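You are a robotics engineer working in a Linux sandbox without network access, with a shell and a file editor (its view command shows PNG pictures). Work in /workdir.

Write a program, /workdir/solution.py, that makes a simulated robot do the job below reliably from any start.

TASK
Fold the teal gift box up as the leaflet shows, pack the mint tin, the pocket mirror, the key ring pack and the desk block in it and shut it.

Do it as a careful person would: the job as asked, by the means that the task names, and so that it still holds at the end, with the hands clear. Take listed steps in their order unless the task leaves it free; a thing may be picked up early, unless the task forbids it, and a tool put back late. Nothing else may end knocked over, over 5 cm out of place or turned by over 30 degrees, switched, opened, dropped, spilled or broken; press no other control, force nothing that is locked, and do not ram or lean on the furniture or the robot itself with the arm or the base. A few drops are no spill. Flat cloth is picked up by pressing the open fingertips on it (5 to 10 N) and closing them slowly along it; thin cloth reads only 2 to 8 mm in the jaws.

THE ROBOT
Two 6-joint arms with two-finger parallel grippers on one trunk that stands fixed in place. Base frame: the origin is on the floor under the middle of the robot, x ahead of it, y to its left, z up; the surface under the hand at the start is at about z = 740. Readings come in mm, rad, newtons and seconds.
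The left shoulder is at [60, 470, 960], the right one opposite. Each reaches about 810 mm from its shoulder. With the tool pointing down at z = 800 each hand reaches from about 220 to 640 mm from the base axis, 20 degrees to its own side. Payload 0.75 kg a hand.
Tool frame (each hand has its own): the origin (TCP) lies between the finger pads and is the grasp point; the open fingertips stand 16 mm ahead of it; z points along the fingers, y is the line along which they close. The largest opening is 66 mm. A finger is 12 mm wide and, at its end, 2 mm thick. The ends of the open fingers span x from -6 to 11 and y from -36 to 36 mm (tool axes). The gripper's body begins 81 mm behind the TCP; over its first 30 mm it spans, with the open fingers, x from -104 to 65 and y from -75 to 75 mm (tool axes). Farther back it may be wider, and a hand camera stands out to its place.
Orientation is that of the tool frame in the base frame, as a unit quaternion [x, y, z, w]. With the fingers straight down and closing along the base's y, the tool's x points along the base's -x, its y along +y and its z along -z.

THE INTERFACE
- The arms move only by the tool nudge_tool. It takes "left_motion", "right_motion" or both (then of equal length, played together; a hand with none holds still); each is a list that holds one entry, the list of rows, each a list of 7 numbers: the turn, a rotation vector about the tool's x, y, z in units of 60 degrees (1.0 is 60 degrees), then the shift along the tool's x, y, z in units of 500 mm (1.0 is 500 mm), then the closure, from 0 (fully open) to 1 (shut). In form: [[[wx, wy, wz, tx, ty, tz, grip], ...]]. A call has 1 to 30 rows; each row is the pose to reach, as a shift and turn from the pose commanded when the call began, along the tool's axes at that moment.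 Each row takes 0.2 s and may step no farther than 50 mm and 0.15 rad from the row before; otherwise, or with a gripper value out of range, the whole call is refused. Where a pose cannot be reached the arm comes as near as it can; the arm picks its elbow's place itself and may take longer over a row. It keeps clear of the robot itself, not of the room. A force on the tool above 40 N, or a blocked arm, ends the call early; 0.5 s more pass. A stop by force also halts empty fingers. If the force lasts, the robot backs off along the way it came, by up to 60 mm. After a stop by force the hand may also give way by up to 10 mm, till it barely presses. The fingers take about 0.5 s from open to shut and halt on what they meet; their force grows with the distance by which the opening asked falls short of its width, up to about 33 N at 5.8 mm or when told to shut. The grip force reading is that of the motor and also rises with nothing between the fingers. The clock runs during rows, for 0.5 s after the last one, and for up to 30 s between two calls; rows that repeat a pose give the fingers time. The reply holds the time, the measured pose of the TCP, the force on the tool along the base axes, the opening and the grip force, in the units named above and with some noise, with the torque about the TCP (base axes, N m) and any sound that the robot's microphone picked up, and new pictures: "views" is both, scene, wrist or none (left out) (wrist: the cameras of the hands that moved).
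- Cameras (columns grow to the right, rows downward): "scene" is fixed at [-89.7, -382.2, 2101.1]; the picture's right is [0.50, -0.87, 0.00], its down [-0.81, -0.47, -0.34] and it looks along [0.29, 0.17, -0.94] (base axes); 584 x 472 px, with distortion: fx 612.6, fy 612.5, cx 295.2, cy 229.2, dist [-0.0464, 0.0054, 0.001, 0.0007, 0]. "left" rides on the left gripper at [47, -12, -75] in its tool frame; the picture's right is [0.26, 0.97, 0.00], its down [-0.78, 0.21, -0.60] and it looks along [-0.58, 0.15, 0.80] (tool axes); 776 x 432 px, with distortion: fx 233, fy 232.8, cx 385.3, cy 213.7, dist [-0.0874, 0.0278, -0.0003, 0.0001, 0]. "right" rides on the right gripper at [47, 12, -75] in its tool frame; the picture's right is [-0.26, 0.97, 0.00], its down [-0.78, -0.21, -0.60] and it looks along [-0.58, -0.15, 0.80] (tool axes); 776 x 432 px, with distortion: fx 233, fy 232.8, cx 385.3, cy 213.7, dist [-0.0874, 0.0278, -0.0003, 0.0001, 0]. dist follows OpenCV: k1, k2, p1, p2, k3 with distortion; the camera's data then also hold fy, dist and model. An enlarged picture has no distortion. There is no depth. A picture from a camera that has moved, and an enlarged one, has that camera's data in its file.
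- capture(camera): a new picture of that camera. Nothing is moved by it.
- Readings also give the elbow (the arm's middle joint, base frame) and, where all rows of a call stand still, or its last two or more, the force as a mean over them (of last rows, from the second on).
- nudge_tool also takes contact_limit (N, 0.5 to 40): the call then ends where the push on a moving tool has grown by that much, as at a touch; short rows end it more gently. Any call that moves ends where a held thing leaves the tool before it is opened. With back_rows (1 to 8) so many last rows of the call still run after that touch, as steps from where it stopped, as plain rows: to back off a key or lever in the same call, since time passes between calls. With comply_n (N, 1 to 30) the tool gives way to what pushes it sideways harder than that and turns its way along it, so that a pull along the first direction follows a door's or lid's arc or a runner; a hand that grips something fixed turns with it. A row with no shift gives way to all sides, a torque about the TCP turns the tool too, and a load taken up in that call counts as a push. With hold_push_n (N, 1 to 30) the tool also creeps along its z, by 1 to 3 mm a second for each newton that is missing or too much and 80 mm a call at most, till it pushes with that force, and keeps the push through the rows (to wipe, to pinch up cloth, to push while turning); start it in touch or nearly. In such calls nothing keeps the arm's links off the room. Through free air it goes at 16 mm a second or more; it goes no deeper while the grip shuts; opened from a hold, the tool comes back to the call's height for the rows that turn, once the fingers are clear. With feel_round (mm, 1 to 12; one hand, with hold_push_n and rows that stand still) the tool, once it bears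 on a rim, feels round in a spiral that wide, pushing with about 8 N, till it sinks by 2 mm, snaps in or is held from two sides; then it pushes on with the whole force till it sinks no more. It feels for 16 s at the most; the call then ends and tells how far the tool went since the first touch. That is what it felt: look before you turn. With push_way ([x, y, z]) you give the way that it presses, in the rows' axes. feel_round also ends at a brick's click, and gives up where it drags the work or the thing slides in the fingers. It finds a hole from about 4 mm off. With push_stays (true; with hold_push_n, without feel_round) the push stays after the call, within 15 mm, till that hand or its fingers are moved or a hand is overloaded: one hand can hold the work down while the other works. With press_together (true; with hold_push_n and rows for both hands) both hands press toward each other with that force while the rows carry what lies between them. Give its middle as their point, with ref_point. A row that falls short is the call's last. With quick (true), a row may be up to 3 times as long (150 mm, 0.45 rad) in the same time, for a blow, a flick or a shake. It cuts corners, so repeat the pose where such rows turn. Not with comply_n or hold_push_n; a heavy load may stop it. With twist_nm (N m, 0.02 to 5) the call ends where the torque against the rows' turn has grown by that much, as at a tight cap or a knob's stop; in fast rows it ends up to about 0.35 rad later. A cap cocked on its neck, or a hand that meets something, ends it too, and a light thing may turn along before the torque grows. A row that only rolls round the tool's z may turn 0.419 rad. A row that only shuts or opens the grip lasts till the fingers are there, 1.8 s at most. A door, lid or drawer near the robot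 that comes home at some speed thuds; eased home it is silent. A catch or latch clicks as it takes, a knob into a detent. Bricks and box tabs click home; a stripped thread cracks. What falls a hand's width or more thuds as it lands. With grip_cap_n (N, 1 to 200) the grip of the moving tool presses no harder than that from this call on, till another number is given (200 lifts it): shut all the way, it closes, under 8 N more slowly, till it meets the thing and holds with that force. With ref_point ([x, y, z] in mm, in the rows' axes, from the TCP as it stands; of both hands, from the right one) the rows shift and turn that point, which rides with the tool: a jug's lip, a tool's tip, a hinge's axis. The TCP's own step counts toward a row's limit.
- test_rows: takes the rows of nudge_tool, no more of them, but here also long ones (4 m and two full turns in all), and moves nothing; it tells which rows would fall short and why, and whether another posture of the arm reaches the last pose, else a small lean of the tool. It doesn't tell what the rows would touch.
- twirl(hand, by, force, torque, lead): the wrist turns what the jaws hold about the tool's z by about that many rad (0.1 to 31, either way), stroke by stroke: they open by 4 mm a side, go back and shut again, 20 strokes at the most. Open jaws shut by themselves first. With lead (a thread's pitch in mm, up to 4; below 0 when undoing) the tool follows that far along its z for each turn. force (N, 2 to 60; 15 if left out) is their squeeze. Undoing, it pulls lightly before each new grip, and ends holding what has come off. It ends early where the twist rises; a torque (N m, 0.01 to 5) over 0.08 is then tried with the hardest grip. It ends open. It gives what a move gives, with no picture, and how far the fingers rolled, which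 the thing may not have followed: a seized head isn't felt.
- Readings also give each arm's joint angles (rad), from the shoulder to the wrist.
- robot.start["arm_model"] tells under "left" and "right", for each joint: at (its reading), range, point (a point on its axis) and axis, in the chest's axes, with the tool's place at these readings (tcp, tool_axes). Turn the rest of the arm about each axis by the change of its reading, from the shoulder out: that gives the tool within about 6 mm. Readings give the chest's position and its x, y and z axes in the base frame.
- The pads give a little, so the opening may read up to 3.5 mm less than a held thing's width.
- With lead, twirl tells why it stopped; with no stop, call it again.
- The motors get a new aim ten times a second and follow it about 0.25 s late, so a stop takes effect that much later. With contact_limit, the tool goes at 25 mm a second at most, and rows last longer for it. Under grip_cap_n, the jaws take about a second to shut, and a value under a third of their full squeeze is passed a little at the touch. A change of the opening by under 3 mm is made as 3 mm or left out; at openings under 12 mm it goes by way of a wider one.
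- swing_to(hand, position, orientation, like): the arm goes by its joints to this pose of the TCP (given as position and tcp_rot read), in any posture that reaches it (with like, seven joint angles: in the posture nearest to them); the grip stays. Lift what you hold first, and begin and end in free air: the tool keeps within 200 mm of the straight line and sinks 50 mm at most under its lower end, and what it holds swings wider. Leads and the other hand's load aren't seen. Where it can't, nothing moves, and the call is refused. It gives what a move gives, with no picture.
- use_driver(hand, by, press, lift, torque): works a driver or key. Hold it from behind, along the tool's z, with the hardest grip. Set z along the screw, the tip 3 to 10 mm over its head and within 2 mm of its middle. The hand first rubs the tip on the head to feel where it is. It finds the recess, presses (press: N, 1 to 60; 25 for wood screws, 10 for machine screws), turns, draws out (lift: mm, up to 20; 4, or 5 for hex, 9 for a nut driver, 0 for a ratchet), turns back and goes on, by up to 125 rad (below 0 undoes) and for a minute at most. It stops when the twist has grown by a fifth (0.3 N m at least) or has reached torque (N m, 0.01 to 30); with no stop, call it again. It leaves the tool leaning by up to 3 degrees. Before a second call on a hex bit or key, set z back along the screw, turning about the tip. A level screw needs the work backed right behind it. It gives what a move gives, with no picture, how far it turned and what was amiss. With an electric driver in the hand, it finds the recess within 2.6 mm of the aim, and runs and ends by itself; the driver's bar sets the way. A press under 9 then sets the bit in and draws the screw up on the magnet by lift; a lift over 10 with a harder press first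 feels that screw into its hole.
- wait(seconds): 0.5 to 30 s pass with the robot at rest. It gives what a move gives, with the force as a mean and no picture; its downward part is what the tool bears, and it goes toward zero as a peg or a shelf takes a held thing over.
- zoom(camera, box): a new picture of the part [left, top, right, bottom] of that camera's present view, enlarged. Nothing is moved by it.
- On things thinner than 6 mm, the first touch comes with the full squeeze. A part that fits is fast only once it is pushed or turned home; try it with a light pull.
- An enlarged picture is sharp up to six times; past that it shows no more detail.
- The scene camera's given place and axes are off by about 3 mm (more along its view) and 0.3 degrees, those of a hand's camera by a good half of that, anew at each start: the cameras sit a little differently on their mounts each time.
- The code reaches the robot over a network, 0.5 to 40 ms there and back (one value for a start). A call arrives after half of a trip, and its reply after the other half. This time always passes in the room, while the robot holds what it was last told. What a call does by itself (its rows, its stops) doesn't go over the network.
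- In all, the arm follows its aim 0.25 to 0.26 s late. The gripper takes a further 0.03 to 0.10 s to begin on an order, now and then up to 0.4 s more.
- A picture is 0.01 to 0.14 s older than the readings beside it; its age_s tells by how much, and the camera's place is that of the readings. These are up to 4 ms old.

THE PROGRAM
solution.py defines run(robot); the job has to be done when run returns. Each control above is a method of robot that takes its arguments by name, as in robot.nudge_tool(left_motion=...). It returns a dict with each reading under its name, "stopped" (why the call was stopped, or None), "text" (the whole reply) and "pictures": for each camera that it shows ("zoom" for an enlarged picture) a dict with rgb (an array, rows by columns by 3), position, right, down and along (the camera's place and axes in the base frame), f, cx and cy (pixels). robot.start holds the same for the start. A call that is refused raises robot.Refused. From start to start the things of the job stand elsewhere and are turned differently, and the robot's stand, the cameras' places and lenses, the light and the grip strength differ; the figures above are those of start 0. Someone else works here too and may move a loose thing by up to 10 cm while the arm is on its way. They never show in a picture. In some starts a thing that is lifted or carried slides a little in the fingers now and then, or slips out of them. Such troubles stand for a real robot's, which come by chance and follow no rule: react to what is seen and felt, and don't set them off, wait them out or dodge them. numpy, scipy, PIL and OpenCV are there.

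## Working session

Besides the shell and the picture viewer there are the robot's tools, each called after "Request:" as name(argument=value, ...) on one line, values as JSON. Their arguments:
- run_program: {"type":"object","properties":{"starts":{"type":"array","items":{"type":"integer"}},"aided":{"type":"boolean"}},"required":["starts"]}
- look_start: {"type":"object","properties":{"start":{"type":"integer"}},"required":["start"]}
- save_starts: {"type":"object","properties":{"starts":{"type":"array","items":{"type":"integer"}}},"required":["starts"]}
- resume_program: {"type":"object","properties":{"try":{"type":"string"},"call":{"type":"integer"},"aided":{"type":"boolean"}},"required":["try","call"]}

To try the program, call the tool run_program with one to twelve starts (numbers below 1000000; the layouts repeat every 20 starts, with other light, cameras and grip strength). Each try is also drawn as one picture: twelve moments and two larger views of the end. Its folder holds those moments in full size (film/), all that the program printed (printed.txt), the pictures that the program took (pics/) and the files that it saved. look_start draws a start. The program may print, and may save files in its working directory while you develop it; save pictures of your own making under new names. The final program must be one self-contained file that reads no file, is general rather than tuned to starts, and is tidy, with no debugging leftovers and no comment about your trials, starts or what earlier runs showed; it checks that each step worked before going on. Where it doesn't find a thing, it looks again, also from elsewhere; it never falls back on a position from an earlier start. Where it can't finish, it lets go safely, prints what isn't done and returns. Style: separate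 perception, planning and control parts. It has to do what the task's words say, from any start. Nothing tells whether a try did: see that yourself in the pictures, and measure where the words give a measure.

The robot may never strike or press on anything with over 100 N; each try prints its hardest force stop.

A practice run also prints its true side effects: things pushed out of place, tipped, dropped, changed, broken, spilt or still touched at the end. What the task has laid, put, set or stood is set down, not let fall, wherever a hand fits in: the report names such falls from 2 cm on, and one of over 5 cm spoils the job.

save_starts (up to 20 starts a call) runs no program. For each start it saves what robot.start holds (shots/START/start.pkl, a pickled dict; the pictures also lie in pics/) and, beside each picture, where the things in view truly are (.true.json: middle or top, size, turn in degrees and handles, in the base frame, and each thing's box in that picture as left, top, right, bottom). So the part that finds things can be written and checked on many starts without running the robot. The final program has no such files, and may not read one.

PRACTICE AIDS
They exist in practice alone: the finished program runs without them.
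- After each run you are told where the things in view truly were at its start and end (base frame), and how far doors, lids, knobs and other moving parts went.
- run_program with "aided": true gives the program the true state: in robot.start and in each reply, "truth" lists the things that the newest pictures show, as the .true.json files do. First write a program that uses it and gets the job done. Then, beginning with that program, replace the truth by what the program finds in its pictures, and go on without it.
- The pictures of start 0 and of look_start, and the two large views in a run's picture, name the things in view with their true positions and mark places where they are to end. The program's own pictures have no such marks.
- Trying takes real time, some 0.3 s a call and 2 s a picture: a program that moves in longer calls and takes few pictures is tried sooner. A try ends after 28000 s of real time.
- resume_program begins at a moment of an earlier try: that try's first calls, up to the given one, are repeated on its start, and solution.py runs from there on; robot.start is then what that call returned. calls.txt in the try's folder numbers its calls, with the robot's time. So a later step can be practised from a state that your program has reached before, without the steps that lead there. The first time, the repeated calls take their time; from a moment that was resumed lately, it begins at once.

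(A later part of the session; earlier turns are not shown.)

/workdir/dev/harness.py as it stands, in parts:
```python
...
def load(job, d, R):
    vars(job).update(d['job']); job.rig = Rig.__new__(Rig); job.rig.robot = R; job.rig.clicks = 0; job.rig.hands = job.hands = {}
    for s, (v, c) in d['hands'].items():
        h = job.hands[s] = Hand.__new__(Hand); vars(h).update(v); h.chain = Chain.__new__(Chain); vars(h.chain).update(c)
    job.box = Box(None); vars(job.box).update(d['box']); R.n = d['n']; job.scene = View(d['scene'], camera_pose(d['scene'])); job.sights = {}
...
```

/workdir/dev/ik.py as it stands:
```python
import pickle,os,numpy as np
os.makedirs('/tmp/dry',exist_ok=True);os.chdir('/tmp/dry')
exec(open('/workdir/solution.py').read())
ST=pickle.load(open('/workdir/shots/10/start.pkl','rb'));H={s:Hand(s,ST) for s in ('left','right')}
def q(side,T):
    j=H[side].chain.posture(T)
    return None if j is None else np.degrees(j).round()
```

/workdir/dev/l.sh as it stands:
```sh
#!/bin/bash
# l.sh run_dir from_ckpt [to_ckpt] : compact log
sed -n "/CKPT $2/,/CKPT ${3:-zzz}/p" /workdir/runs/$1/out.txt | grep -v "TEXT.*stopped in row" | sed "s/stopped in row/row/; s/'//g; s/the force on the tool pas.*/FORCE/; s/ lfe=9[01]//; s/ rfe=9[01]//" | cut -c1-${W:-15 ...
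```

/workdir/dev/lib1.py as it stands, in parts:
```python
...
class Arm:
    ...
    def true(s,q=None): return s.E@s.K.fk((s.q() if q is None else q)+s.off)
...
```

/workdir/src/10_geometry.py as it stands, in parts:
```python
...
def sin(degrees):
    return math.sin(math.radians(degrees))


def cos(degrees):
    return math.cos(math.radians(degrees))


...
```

```bash
cd /workdir && for s in 0 3 13 15; do echo == $s; W=170 dev/l.sh 060_start$s raise_front lock_front | grep -v "front fw" | grep -E "ridge|tabs|click|STOP|CKPT lock|^t.* r .*\[[2-4][0-9], " | head -24; done
```

```text
== 0
t735 c362 r [353 -140 181] e[4.8 7.4 0.9] z0.6 [48, 324] 
   c367 ridge True fw=90 wt=61 iw=119 ls=88 rs=88 [349 -148 742] l e[0 -2 5] F5 w8.4 r e[-2 -1 1] F20 w0.0
   c369 tabs fw=90 wt=64 iw=116 [349 -148 743] l e[1 -2 5] F3 w8.4 r e[-2 -0 3] F32 w0.0
  TEXT 370 [heard: click, click]
   c371 tabs fw=90 wt=91 iw=90 [350 -148 742] l e[1 -2 1] F15 w8.8 r e[-1 -1 0] F31 w0.0
   c373 tabs fw=90 wt=91 iw=89 [350 -148 742] l e[-0 -2 1] F15 w8.8 r e[0 -0 -2] F-3 w0.0
CKPT lock_front call 381 t 762 wall 2011 cpu 40
== 3
   c353 ridge True fw=90 wt=60 iw=119 ls=88 rs=88 [352 -146 742] l e[1 -3 7] F8 w8.4 r e[-2 -0 1] F17 w0.0
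   c355 tabs fw=90 wt=63 iw=116 [352 -146 742] l e[1 -3 7] F5 w8.4 r e[-2 -1 2] F32 w0.0
  TEXT 356 [heard: click, click]
   c357 tabs fw=90 wt=92 iw=88 [352 -146 742] l e[1 -3 7] F20 w9.0 r e[-1 -2 -1] F29 w0.0
   c359 tabs fw=90 wt=93 iw=88 [352 -146 742] l e[1 -3 6] F20 w9.0 r e[-0 -1 -1] F-2 w0.0
CKPT lock_front call 367 t 713 wall 1883 cpu 39
== 13
t754 c379 r [354 -147 180] e[0.8 -4.1 -0.9] z0.4 [43, 285] 
   c384 ridge False fw=90 wt=60 iw=120 ls=88 rs=88 [353 -144 742] l e[2 -2 2] F3 w8.6 r e[-6 -11 -22] F2 w0.0
   c386 tabs fw=90 wt=60 iw=120 [353 -144 742] l e[2 -2 2] F2 w8.6 r e[0 -3 -4] F-3 w0.0
   c388 tabs fw=90 wt=60 iw=120 [353 -144 742] l e[2 -2 2] F4 w8.6 r e[1 -3 -3] F-2 w0.0
   c395 ridge True fw=90 wt=61 iw=119 ls=88 rs=88 [353 -144 742] l e[3 -2 2] F3 w8.6 r e[-4 -1 -1] F18 w0.0
   c397 tabs fw=90 wt=63 iw=117 [354 -144 741] l e[3 -3 2] F4 w8.6 r e[-16 -11 -33] F12 w0.0
   c399 tabs fw=90 wt=63 iw=117 [354 -144 741] l e[3 -2 -0] F14 w8.6 r e[-18 -12 -36] F10 w0.0
   c401 tabs fw=90 wt=63 iw=117 [354 -144 741] l e[1 -2 -5] F14 w9.0 r e[-19 -12 -36] F9 w0.0
   c404 tabs fw=90 wt=63 iw=117 [354 -144 741] l e[1 -2 -4] F20 w8.6 r e[-19 -11 -37] F10 w0.0
   c407 tabs fw=90 wt=63 iw=117 [354 -143 742] l e[1 -2 -3] F20 w9.0 r e[-3 1 -3] F-2 w0.0
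   c409 tabs fw=90 wt=62 iw=118 [352 -141 755] l e[-1 -0 0] F0 w9.0 r e[-3 1 -2] F-2 w0.0
   c416 ridge True fw=90 wt=62 iw=117 ls=88 rs=88 [351 -141 752] l e[-2 -1 2] F0 w9.0 r e[-0 1 5] F22 w0.0
   c418 tabs fw=90 wt=74 iw=106 [352 -141 753] l e[-2 -1 2] F-0 w9.0 r e[-0 0 6] F31 w0.0
  TEXT 419 [heard: click, click]
   c420 tabs fw=90 wt=83 iw=98 [348 -138 742] l e[-3 4 -11] F7 w9.0 r e[-6 1 3] F35 w0.0
   c422 tabs fw=90 wt=84 iw=97 [348 -138 742] l e[-3 4 -11] F10 w9.0 r e[-4 1 -4] F-3 w0.0
CKPT lock_front call 430 t 823 wall 2212 cpu 45
== 15
t748 c369 r [354 -140 180] e[3.5 0.1 -0.1] z-0.6 [44, 230] ls=83(88!)
   c374 ridge False fw=90 wt=59 iw=120 ls=88 rs=88 [350 -141 742] l e[-1 -3 4] F5 w8.0 r e[-5 -9 -21] F3 w0.0
   c376 tabs fw=90 wt=59 iw=120 [350 -141 742] l e[-1 -3 4] F5 w8.0 r e[0 -2 -2] F-3 w0.0
   c378 tabs fw=90 wt=59 iw=120 [350 -141 742] l e[-1 -3 4] F4 w8.0 r e[1 -2 0] F-2 w0.0
   c385 ridge True fw=90 wt=60 iw=120 ls=88 rs=88 [350 -141 742] l e[-0 -3 4] F6 w8.0 r e[-3 -1 -1] F18 w0.0
   c387 tabs fw=90 wt=60 iw=119 [351 -141 742] l e[-0 -3 4] F5 w8.0 r e[-3 -1 1] F33 w0.0
  TEXT 388 [heard: click, click]
   c389 tabs fw=90 wt=90 iw=91 [351 -141 742] l e[-0 -3 2] F17 w9.0 r e[-3 -2 -2] F27 w0.0
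   c391 tabs fw=90 wt=90 iw=90 [351 -141 742] l e[-1 -3 1] F15 w9.0 r e[-1 -1 -0] F-2 w0.0
CKPT lock_front call 399 t 786 wall 2061 cpu 43
```

```bash
cd /workdir && cat > dev/t6.py <<'EOF'
import json,glob,numpy as np
from math import *
def rect(cx,cy,yaw,a,b):
    c,s=cos(radians(yaw)),sin(radians(yaw))
    return np.array([[cx+c*x-s*y,cy+s*x+c*y] for x,y in ((a,b),(-a,b),(-a,-b),(a,-b))])
def sep(A,B):
    best=-1e9
    for P,Q in ((A,B),(B,A)):
        for i in range(4):
            e=P[(i+1)%4]-P[i];n=np.array([e[1],-e[0]])/np.hypot(*e)
            best=max(best,((Q-P[i])@n).min())
    return best
ST=[(355,-140,180),(405,-140,160),(405,-150,160),(405,-140,180),(328,-124,190)]
for s in range(20):
    f=glob.glob(f'shots/{s}/**/*scene*.true.json',recursive=True)[0]
    T=json.load(open(f));T=T if isinstance(T,list) else T.get('things',T)
    t=[x for x in T if 'tray' in x['name']][0]
    R=rect(*t['centre'][:2],t['yaw'],t['size'][0]/2,t['size'][1]/2) if 'centre' in t else rect(*t['top'][:2],t['yaw'],t['size'][0]/2,t['size'][1]/2)
    print(s,R[R[:,1].argmin()].round(),[round(sep(R,rect(*st,98,103))) for st in ST], [ (x['name'][:10]) for x in T if not any(k in x['name'] for k in ('teal','tray','tin','mirror','key','block'))])
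EOF
python3 dev/t6.py; python3 dev/t5.py
```

```text
0 [420.  17.] [54, 49, 59, 54, 26] []
1 [240.  35.] [72, 45, 55, 72, 41] ['gift box l']
2 [445. 105.] [142, 141, 151, 142, 114] []
3 [478. 104.] [143, 140, 150, 141, 123] ['gift box l']
4 [460. 135.] [172, 145, 155, 172, 141] ['white prin']
5 [460.  85.] [122, 95, 105, 122, 91] ['gift box l']
6 [379.  27.] [64, 45, 55, 64, 37] []
7 [369.  27.] [64, 41, 51, 64, 38] []
8 [391.  23.] [60, 45, 55, 60, 31] []
9 [240.  35.] [72, 45, 55, 72, 41] ['gift box l']
10 [538.  91.] [144, 141, 150, 132, 123] ['white prin']
11 [349.  20.] [57, 29, 39, 57, 35] []
12 [265.  26.] [63, 43, 53, 66, 44] ['white prin']
13 [560. 135.] [172, 145, 155, 172, 141] []
14 [510. 185.] [222, 195, 205, 222, 191] ['white prin']
15 [241.   0.] [37, 12, 22, 38, 9] ['white prin']
16 [255.  89.] [126, 110, 120, 132, 113] []
17 [498. -28.] [23, 29, 39, 9, 7] []
18 [456.  22.] [59, 57, 66, 59, 38] []
19 [460.  85.] [122, 95, 105, 122, 91] []
far (16, -1, 'J5min 23 J3max 128 J4 107 J6 -56..62 xmin 382')
near (19, 1, 'J5min 40 J3max 110 J4 32 J6 -58..-27 xmin 277')
chain (17, 1, 'J5min 25 J3max 118 J4 103 J6 -57..56 xmin 338')
(355, -140, 180)
   fw (22, -1, 'J5min 9 J3max 146 J4 152 J6 -76..85 xmin 399') (19, -1, 'J5min 11 J3max 144 J4 145 J6 -73..82 xmin 399')
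   nw (20, 1, 'J5min 19 J3max 150 J4 13 J6 -82..-59 xmin 245') fl (17, -1, 'J5min 27 J3max 136 J4 51 J6 -7..70 xmin 343')
(380, -140, 180)
   fw (20, -1, 'J5min 9 J3max 142 J4 153 J6 -77..83 xmin 424') (18, -1, 'J5min 11 J3max 140 J4 146 J6 -74..80 xmin 424')
   nw (19, 1, 'J5min 21 J3max 145 J4 12 J6 -82..-62 xmin 270') fl (16, -1, 'J5min 29 J3max 130 J4 51 J6 -6..66 xmin 368')
(405, -140, 180)
   fw (20, -1, 'J5min 9 J3max 137 J4 153 J6 -77..81 xmin 449') (18, -1, 'J5min 11 J3max 135 J4 146 J6 -74..77 xmin 449')
   nw (17, 1, 'J5min 24 J3max 141 J4 11 J6 -81..-65 xmin 295') fl (15, -1, 'J5min 32 J3max 125 J4 51 J6 -6..63 xmin 393')
(405, -140, 170)
   fw (18, -1, 'J5min 14 J3max 143 J4 137 J6 -68..80 xmin 408') (17, -1, 'J5min 16 J3max 139 J4 130 J6 -65..76 xmin 413')
   nw (18, 1, 'J5min 22 J3max 145 J4 19 J6 -78..-46 xmin 258') fl (17, -1, 'J5min 25 J3max 138 J4 43 J6 4..70 xmin 330')
(405, -140, 160)
   fw (19, -1, 'J5min 17 J3max 145 J4 119 J6 -58..81 xmin 368') (18, -1, 'J5min 20 J3max 141 J4 113 J6 -55..76 xmin 376')
   nw (19, 1, 'J5min 21 J3max 146 J4 29 J6 -75..-26 xmin 226') fl (20, -1, 'J5min 18 J3max 151 J4 33 J6 18..77 xmin 269')
(380, -140, 165)
   fw (20, -1, 'J5min 15 J3max 148 J4 128 J6 -63..84 xmin 363') (18, -1, 'J5min 17 J3max 144 J4 121 J6 -59..80 xmin 369')
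   nw (20, 1, 'J5min 19 J3max 150 J4 25 J6 -77..-32 xmin 217') fl (20, -1, 'J5min 19 J3max 150 J4 37 J6 10..77 xmin 274')
(430, -140, 160)
   fw (18, -1, 'J5min 19 J3max 141 J4 119 J6 -59..77 xmin 393') (17, -1, 'J5min 21 J3max 137 J4 113 J6 -56..72 xmin 401')
   nw (18, 1, 'J5min 23 J3max 143 J4 28 J6 -74..-30 xmin 251') fl (19, -1, 'J5min 21 J3max 146 J4 33 J6 18..74 xmin 294')
(405, -140, 190)
   fw (20, -1, 'J5min 5 J3max 130 J4 33 J6 -110..-53 xmin 488') (19, -1, 'J5min 7 J3max 129 J4 163 J6 -83..81 xmin 483')
   nw (17, 1, 'J5min 27 J3max 134 J4 4 J6 -86..-81 xmin 335') fl (15, -1, 'J5min 39 J3max 112 J4 57 J6 -14..55 xmin 451')
(380, -140, 200)
   fw (19, -1, 'J5min 6 J3max 126 J4 24 J6 -111..-70 xmin 499') (18, -1, 'J5min 6 J3max 127 J4 2 J6 -92..-88 xmin 491')
   nw (18, -1, 'J5min 29 J3max 131 J4 2 J6 86..88 xmin 352') fl (15, -1, 'J5min 41 J3max 108 J4 63 J6 -22..51 xmin 483')
(405, -110, 170)
   fw (17, -1, 'J5min 16 J3max 139 J4 128 J6 -64..76 xmin 408') (17, -1, 'J5min 19 J3max 135 J4 121 J6 -61..72 xmin 413')
   nw (18, 1, 'J5min 24 J3max 141 J4 22 J6 -75..-41 xmin 258') fl (17, -1, 'J5min 25 J3max 138 J4 39 J6 11..70 xmin 330')
```

```bash
cd /workdir && for s in 0 3 7 13 15 17; do echo -n "s$s: "; grep -A2 "approach_flap/trim" runs/060_start$s/trace.txt | grep -B1 -A1 "fold_flap/pry" | awk '/approach_flap/{f=1;next} f&&/pry/{print;f=0}' | sed -E 's/c([0-9]+) .*e\[[^ ]+ [^ ]+ ([^ ]+)\] F\[[^ ]+ [^ ]+ ([^ ]+)\] w([0-9]+).* s([0-9]+)/\1:z\2,F\3,s\5/' | tr '\n' ' '; echo; done; W=150 dev/l.sh 060_start3 lock_front | head -30
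```

```text
s0: 
s3: 
s7: 
s13: 
s15: 
s17: 
CKPT lock_front call 367 t 713 wall 1883 cpu 39
t716 c370 r [355 -138 181] e[3.3 8.1 0.7] z-1.9 [171, 347] 
  TEXT 379 ["right hand out of reach, approached as far as the arm can: row 4 (row 4: the arm cant take that pose from this posture; short by "]
  STOP c379 [fold_flap, pry, dev_move] out of reach
t746 c386 r [349 -134 179] e[3.5 9.4 0.4] z-1.4 [176, 343] llw=-0(8!)
  TEXT 396 ["right hand out of reach, approached as far as the arm can: row 5 (row 5: the arm cant take that pose from this posture; short by "]
  STOP c396 [fold_flap, pry, dev_move] out of reach
t784 c403 r [343 -132 177] e[3.2 7.8 0.2] z-0.6 [127, 331] llw=-0(32!)
  STOP c406 [fold_flap, pry, dev_move] row 12 (right hand): FORCE
t794 c413 r [344 -131 177] e[4.1 8.5 -0.2] z1.4 [173, 323] llw=-0(32!)
  STOP c416 [fold_flap, pry, dev_move] row 13 (right hand): FORCE
t805 c423 r [342 -131 176] e[3.5 8.3 -0.0] z1.7 [157, 328] llw=-0(32!)
  STOP c426 [fold_flap, pry, dev_move] row 10 (right hand): FORCE
t816 c433 r [343 -132 176] e[3.2 8.1 0.2] z0.8 [172, 321] llw=-0(32!)
  STOP c436 [fold_flap, pry, dev_move] row 11 (right hand): FORCE
t827 c443 r [344 -131 176] e[3.5 8.4 -0.2] z1.2 [169, 330] llw=-0(32!)
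  STOP c446 [fold_flap, pry, dev_move] row 12 (right hand): FORCE
t838 c453 r [344 -132 176] e[3.6 8.2 -0.3] z1.1 [170, 321] llw=-0(32!)
t864 c465 r [341 -129 176] e[3.8 9.6 -0.0] z-0.7 [147, 351] llw=41(44!)
t891 c474 r [336 -136 177] e[3.6 4.9 0.4] z-0.5 [79, 299] wt=77(91!) iw=94(88!)
t902 c480 r [354 -137 179] e[3.0 7.1 0.3] z-1.1 [142, 339] llw=69
  STOP c483 [fold_flap, fold_over, dev_move] row 11 (right hand): FORCE
t912 c490 r [347 -133 177] e[3.3 7.0 0.3] z-1.5 [137, 329] llw=69
  STOP c493 [fold_flap, fold_over, dev_move] row 9 (right hand): FORCE
t923 c500 r [339 -129 174] e[3.5 7.2 0.2] z-0.7 [137, 324] llw=69
t926 c503 r [339 -131 174] e[3.2 5.0 0.4] z0.3 [49, 323] wt=75(91!) iw=94(88!)
t936 c509 r [354 -136 179] e[4.0 7.4 -0.0] z-0.9 [177, 344] llw=69
  STOP c512 [fold_flap, fold_over, dev_move] row 9 (right hand): FORCE
t946 c519 r [346 -132 176] e[3.6 7.4 0.1] z-1.4 [135, 345] llw=69
  STOP c522 [fold_flap, fold_over, dev_move] row 14 (right hand): FORCE
```

```bash
cd /workdir && W=150 dev/l.sh 060_start0 lock_front | head -40;  W=150 dev/l.sh 060_start15 lock_front | head -36
```

```text
CKPT lock_front call 381 t 762 wall 2011 cpu 40
t765 c384 r [356 -139 182] e[6.8 8.2 1.2] z-2.0 [181, 358] 
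t793 c396 r [356 -139 181] e[6.9 8.2 1.0] z-1.5 [183, 343] llw=13(8!)
t816 c406 r [350 -140 180] e[6.5 9.5 1.2] z-0.8 [157, 333] llw=25(29!)
t842 c415 r [344 -142 181] e[6.7 9.4 1.0] z-0.4 [159, 349] llw=71(74!)
t875 c424 r [344 -145 181] e[8.0 8.2 0.9] z-1.8 [260, 347] llw=95
t878 c427 r [345 -147 181] e[8.4 5.6 1.0] z-0.9 [52, 342] wt=73(89!)
t890 c433 r [404 -141 180] e[8.1 8.5 0.9] z-0.8 [274, 368] 
t923 c446 r [408 -138 181] e[8.3 8.8 1.3] z-0.1 [242, 388] rlw=22(25!)
t946 c457 r [412 -137 182] e[8.1 9.5 1.0] z0.1 [254, 354] rlw=41(44!)
t971 c466 r [417 -136 182] e[8.3 8.7 1.1] z0.3 [264, 364] rlw=77(80!)
t998 c475 r [424 -135 182] e[8.2 8.1 0.7] z-0.4 [269, 368] rlw=93
t1002 c478 r [424 -136 182] e[9.1 6.8 1.0] z-1.2 [47, 330] wt=66(89!)
t1013 c484 r [407 -136 181] e[8.0 10.0 0.8] z-0.8 [94, 312] 
t1047 c497 r [406 -128 181] e[8.0 9.5 1.1] z-0.5 [65, 325] lf=27
  STOP c501 [fold_flap, pinch_and_roll, dev_move] row 8 (right hand): FORCE
t1061 c508 r [415 -114 181] e[6.9 9.5 0.7] z-0.8 [60, 317] lf=49
t1065 c511 r [417 -117 181] e[9.2 6.5 1.1] z-1.6 [50, 307] wt=65(89!)
t1077 c517 r [405 -137 180] e[7.5 9.5 1.1] z-0.4 [62, 316] lf=49
t1103 c526 r [406 -136 181] e[7.3 9.0 1.0] z-0.5 [51, 328] lf=80
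CKPT crease_lid_flaps call 526 t 1103 wall 2946 cpu 52
t1107 c529 r [407 -139 181] e[8.8 6.4 1.1] z-1.1 [48, 301] wt=64(89!)
t1122 c536 l [328 -124 190] e[7.4 3.7 0.6] z-1.1 [48, 301] wt=64(89!)
FAILED ", line 1540, in look
    fit = track(self.box, views, searches)
  File "solution.py", line 2134, in track
    fit = _track(box, views, searches)
  File "solution.py", line 487, in track
    box.angles.update(best_folds(box, views, options))
                      ~~~~~~~~~~^^^^^^^^^^^^^^^^^^^^^
  File "solution.py", line 390, in best_folds
    _, owner, teal = cast(frames, view.eye, rays, moving, rest)
                     ~~~~^^^^^^^^^^^^^^^^^^^^^^^^^^^^^^^^^^^^^^
  File "solution.py", line 331, in cast
    teal[hit] = solid.teal[facing][rates[:, hit][facing].argmin(0)]
                                   ~~~~~~~~~~~~~~~~~~~~~~~~~~~~^^^
ValueError: attempt to get argmin of an empty sequence

end wall 2991
CKPT lock_front call 399 t 786 wall 2061 cpu 43
t788 c402 r [351 -136 181] e[0.3 4.3 0.7] z-0.3 [235, 320] 
t816 c414 r [348 -136 180] e[1.2 3.5 0.4] z-1.6 [181, 320] llw=8
t839 c424 r [342 -136 179] e[1.1 3.2 0.4] z-1.6 [164, 289] llw=31
t865 c433 r [335 -138 180] e[-0.4 3.3 0.8] z-0.8 [222, 260] llw=73
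t898 c442 r [331 -143 179] e[1.0 -0.5 0.3] z-0.3 [42, 217] wt=79(88!) iw=95(91!)
t909 c448 r [353 -136 180] e[1.9 3.0 0.2] z-1.1 [226, 311] llw=93
t912 c451 r [353 -139 180] e[1.9 -0.1 0.1] z-0.4 [44, 314] wt=79(88!) iw=95(91!)
t924 c457 r [404 -136 180] e[3.3 3.9 -0.2] z1.2 [257, 312] 
t958 c470 r [405 -135 180] e[3.2 3.8 0.2] z1.2 [253, 311] rlw=23
  STOP c476 [fold_flap, pinch_and_roll, dev_move] row 14 (right hand): FORCE
t986 c483 r [402 -131 181] e[3.4 3.1 -0.2] z1.9 [247, 349] rlw=80
t1014 c492 r [411 -129 181] e[3.2 3.6 0.2] z1.7 [296, 341] rlw=88
t1043 c501 r [421 -128 181] e[3.6 3.6 0.1] z2.0 [292, 336] rlw=93
t1047 c504 r [420 -131 181] e[3.0 0.5 0.5] z-0.9 [46, 336] wt=77(88!) iw=95(91!)
t1059 c510 r [404 -134 180] e[2.1 5.3 -0.0] z1.8 [92, 359] 
t1093 c523 r [406 -128 180] e[2.7 4.4 0.2] z2.1 [62, 399] lf=27
t1118 c532 r [422 -132 179] e[1.8 5.1 0.1] z1.5 [50, 350] lf=81
CKPT crease_lid_flaps call 532 t 1118 wall 2957 cpu 54
t1123 c535 r [423 -136 180] e[3.0 0.2 0.2] z-0.8 [42, 350] wt=77(88!) iw=95(91!)
t1138 c542 l [328 -124 190] e[3.6 -2.0 -0.4] z-0.8 [42, 350] wt=77(88!) iw=95(91!)
FAILED ", line 1540, in look
    fit = track(self.box, views, searches)
  File "solution.py", line 2134, in track
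    fit = _track(box, views, searches)
  File "solution.py", line 487, in track
    box.angles.update(best_folds(box, views, options))
                      ~~~~~~~~~~^^^^^^^^^^^^^^^^^^^^^
  File "solution.py", line 390, in best_folds
    _, owner, teal = cast(frames, view.eye, rays, moving, rest)
                     ~~~~^^^^^^^^^^^^^^^^^^^^^^^^^^^^^^^^^^^^^^
  File "solution.py", line 331, in cast
    teal[hit] = solid.teal[facing][rates[:, hit][facing].argmin(0)]
                                   ~~~~~~~~~~~~~~~~~~~~~~~~~~~~^^^
ValueError: attempt to get argmin of an empty sequence
```

```bash
cd /workdir && for s in 0 3 7 13 15 17; do echo -n "s$s: "; awk '/approach_flap\/trim/{f=1;next} f{if($0~/pry/)print;f=0}' runs/060_start$s/trace.txt | sed -E 's/c([0-9]+) .*e\[[^ ]+ [^ ]+ ([^ ]+)\] F\[[^ ]+ [^ ]+ ([^ ]+)\] w([0-9]+).* s([0-9]+)/\1:z\2,F\3,s\5/' | tr '\n' ' '; echo; done; grep -E "^c(48[1-5]|49[1-4]) " runs/060_start3/trace.txt; grep -h "TEXT 483" runs/060_start3/out.txt; sed -n 483p runs/060_start3/calls.txt | cut -c1-400; ls runs/060_start3 | grep -v look_ | head -20
```

```text
s0: 52:z1.6,F32,s8 64:z1.8,F35,s8 108:z1.1,F26,s8 122:z0.9,F23,s8 257:z1.0,F30,s9 272:z0.6,F36,s9 282:z1.0,F34,s9 387:z1.3,F35,s9 399:z1.9,F33,s10 436:z0.8,F26,s8 449:z1.0,F24,s8 487:z1.1,F32,s7 
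s3: 52:z0.8,F29,s9 64:z0.3,F29,s8 101:z-0.7,F25,s9 111:z-0.9,F24,s9 255:z-1.3,F28,s8 268:z-1.4,F27,s9 373:z4.7,F39,s9 389:z4.5,F38,s8 406:z0.0,F4,s1 416:z0.0,F1,s0 426:z0.0,F4,s1 436:z0.0,F3,s0 446:z0.0,F3,s0 456:z4.0,F38,s9 
s7: 52:z-1.8,F26,s10 64:z-1.5,F27,s10 83:z-1.6,F25,s10 126:z-0.9,F25,s10 136:z-1.0,F21,s10 313:z-1.1,F27,s9 325:z-1.2,F27,s10 334:z-1.0,F28,s10 
s13: 61:z0.7,F27,s9 73:z0.3,F30,s9 110:z0.9,F26,s10 122:z0.8,F27,s10 133:z0.8,F25,s9 258:z1.1,F29,s9 270:z1.0,F29,s10 279:z0.8,F30,s9 289:z0.7,F31,s10 299:z0.9,F34,s10 436:z-2.4,F23,s9 448:z-2.3,F22,s8 495:z-2.3,F7,s1 503:z-2.7,F11,s1 511:z-2.4,F6,s0 519:z-2.2,F13,s9 527:z-2.2,F13,s1 535:z-1.9,F17,s10 543:z-2.2,F9,s0 551:z-1.7,F21,s10 559:z0.0,F2,s0 575:z-2.0,F14,s6 583:z-1.6,F17,s9 593:z-1.6,F17,s8 601:z-1.5,F11,s9 613:z-1.5,F17,s8 
s15: 61:z0.1,F28,s8 73:z0.1,F28,s8 110:z-0.6,F24,s8 125:z-0.8,F24,s9 280:z-0.7,F30,s9 295:z-0.4,F30,s10 405:z-1.4,F24,s9 417:z-1.5,F26,s8 460:z-1.8,F17,s9 513:z-2.6,F22,s9 
s17: 52:z-0.5,F26,s9 67:z-1.0,F30,s8 109:z0.4,F24,s9 257:z0.4,F28,s8 
c481 fold_over/dev_move r e[-0.3 0.1 1.1] F[0 1 1] w66.0 s0
c482 fold_over/trim r e[-1.9 -0.2 -1.3] F[-3 -1 2] w66.0 s0
c483 fold_over/dev_move r e[0.0 0.0 0.0] F[-0 0 5] w54.0 s2
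c484 withdraw/dev_move r e[3.2 0.1 6.8] F[0 -1 -2] w66.0 s0
c485 withdraw/dev_move r e[3.1 1.6 6.8] F[-1 0 -2] w66.0 s0
c491 fold_over/dev_move r e[-0.9 0.0 -0.0] F[1 -1 2] w66.0 s0
c492 fold_over/trim r e[-0.2 -0.3 -0.9] F[-4 -2 1] w66.0 s0
c493 fold_over/dev_move r e[0.0 0.0 0.0] F[0 -0 2] w59.7 s0
c494 withdraw/dev_move r e[3.5 1.4 6.6] F[1 1 -2] w66.0 s0
  TEXT 483 ['stopped in row 11 (right hand): the force on the tool passed its limit at 47 N (the readings are from after the stop); the command']
483 906.7 s nudge_tool
cal.pkl
calls.txt
ck_find_blank.pkl
ck_fold_ears.pkl
ck_fold_far_side.pkl
ck_fold_near_side.pkl
ck_lock_front.pkl
ck_raise_front.pkl
film
film.png
out.txt
pics
printed.txt
solution.py
trace.txt
```

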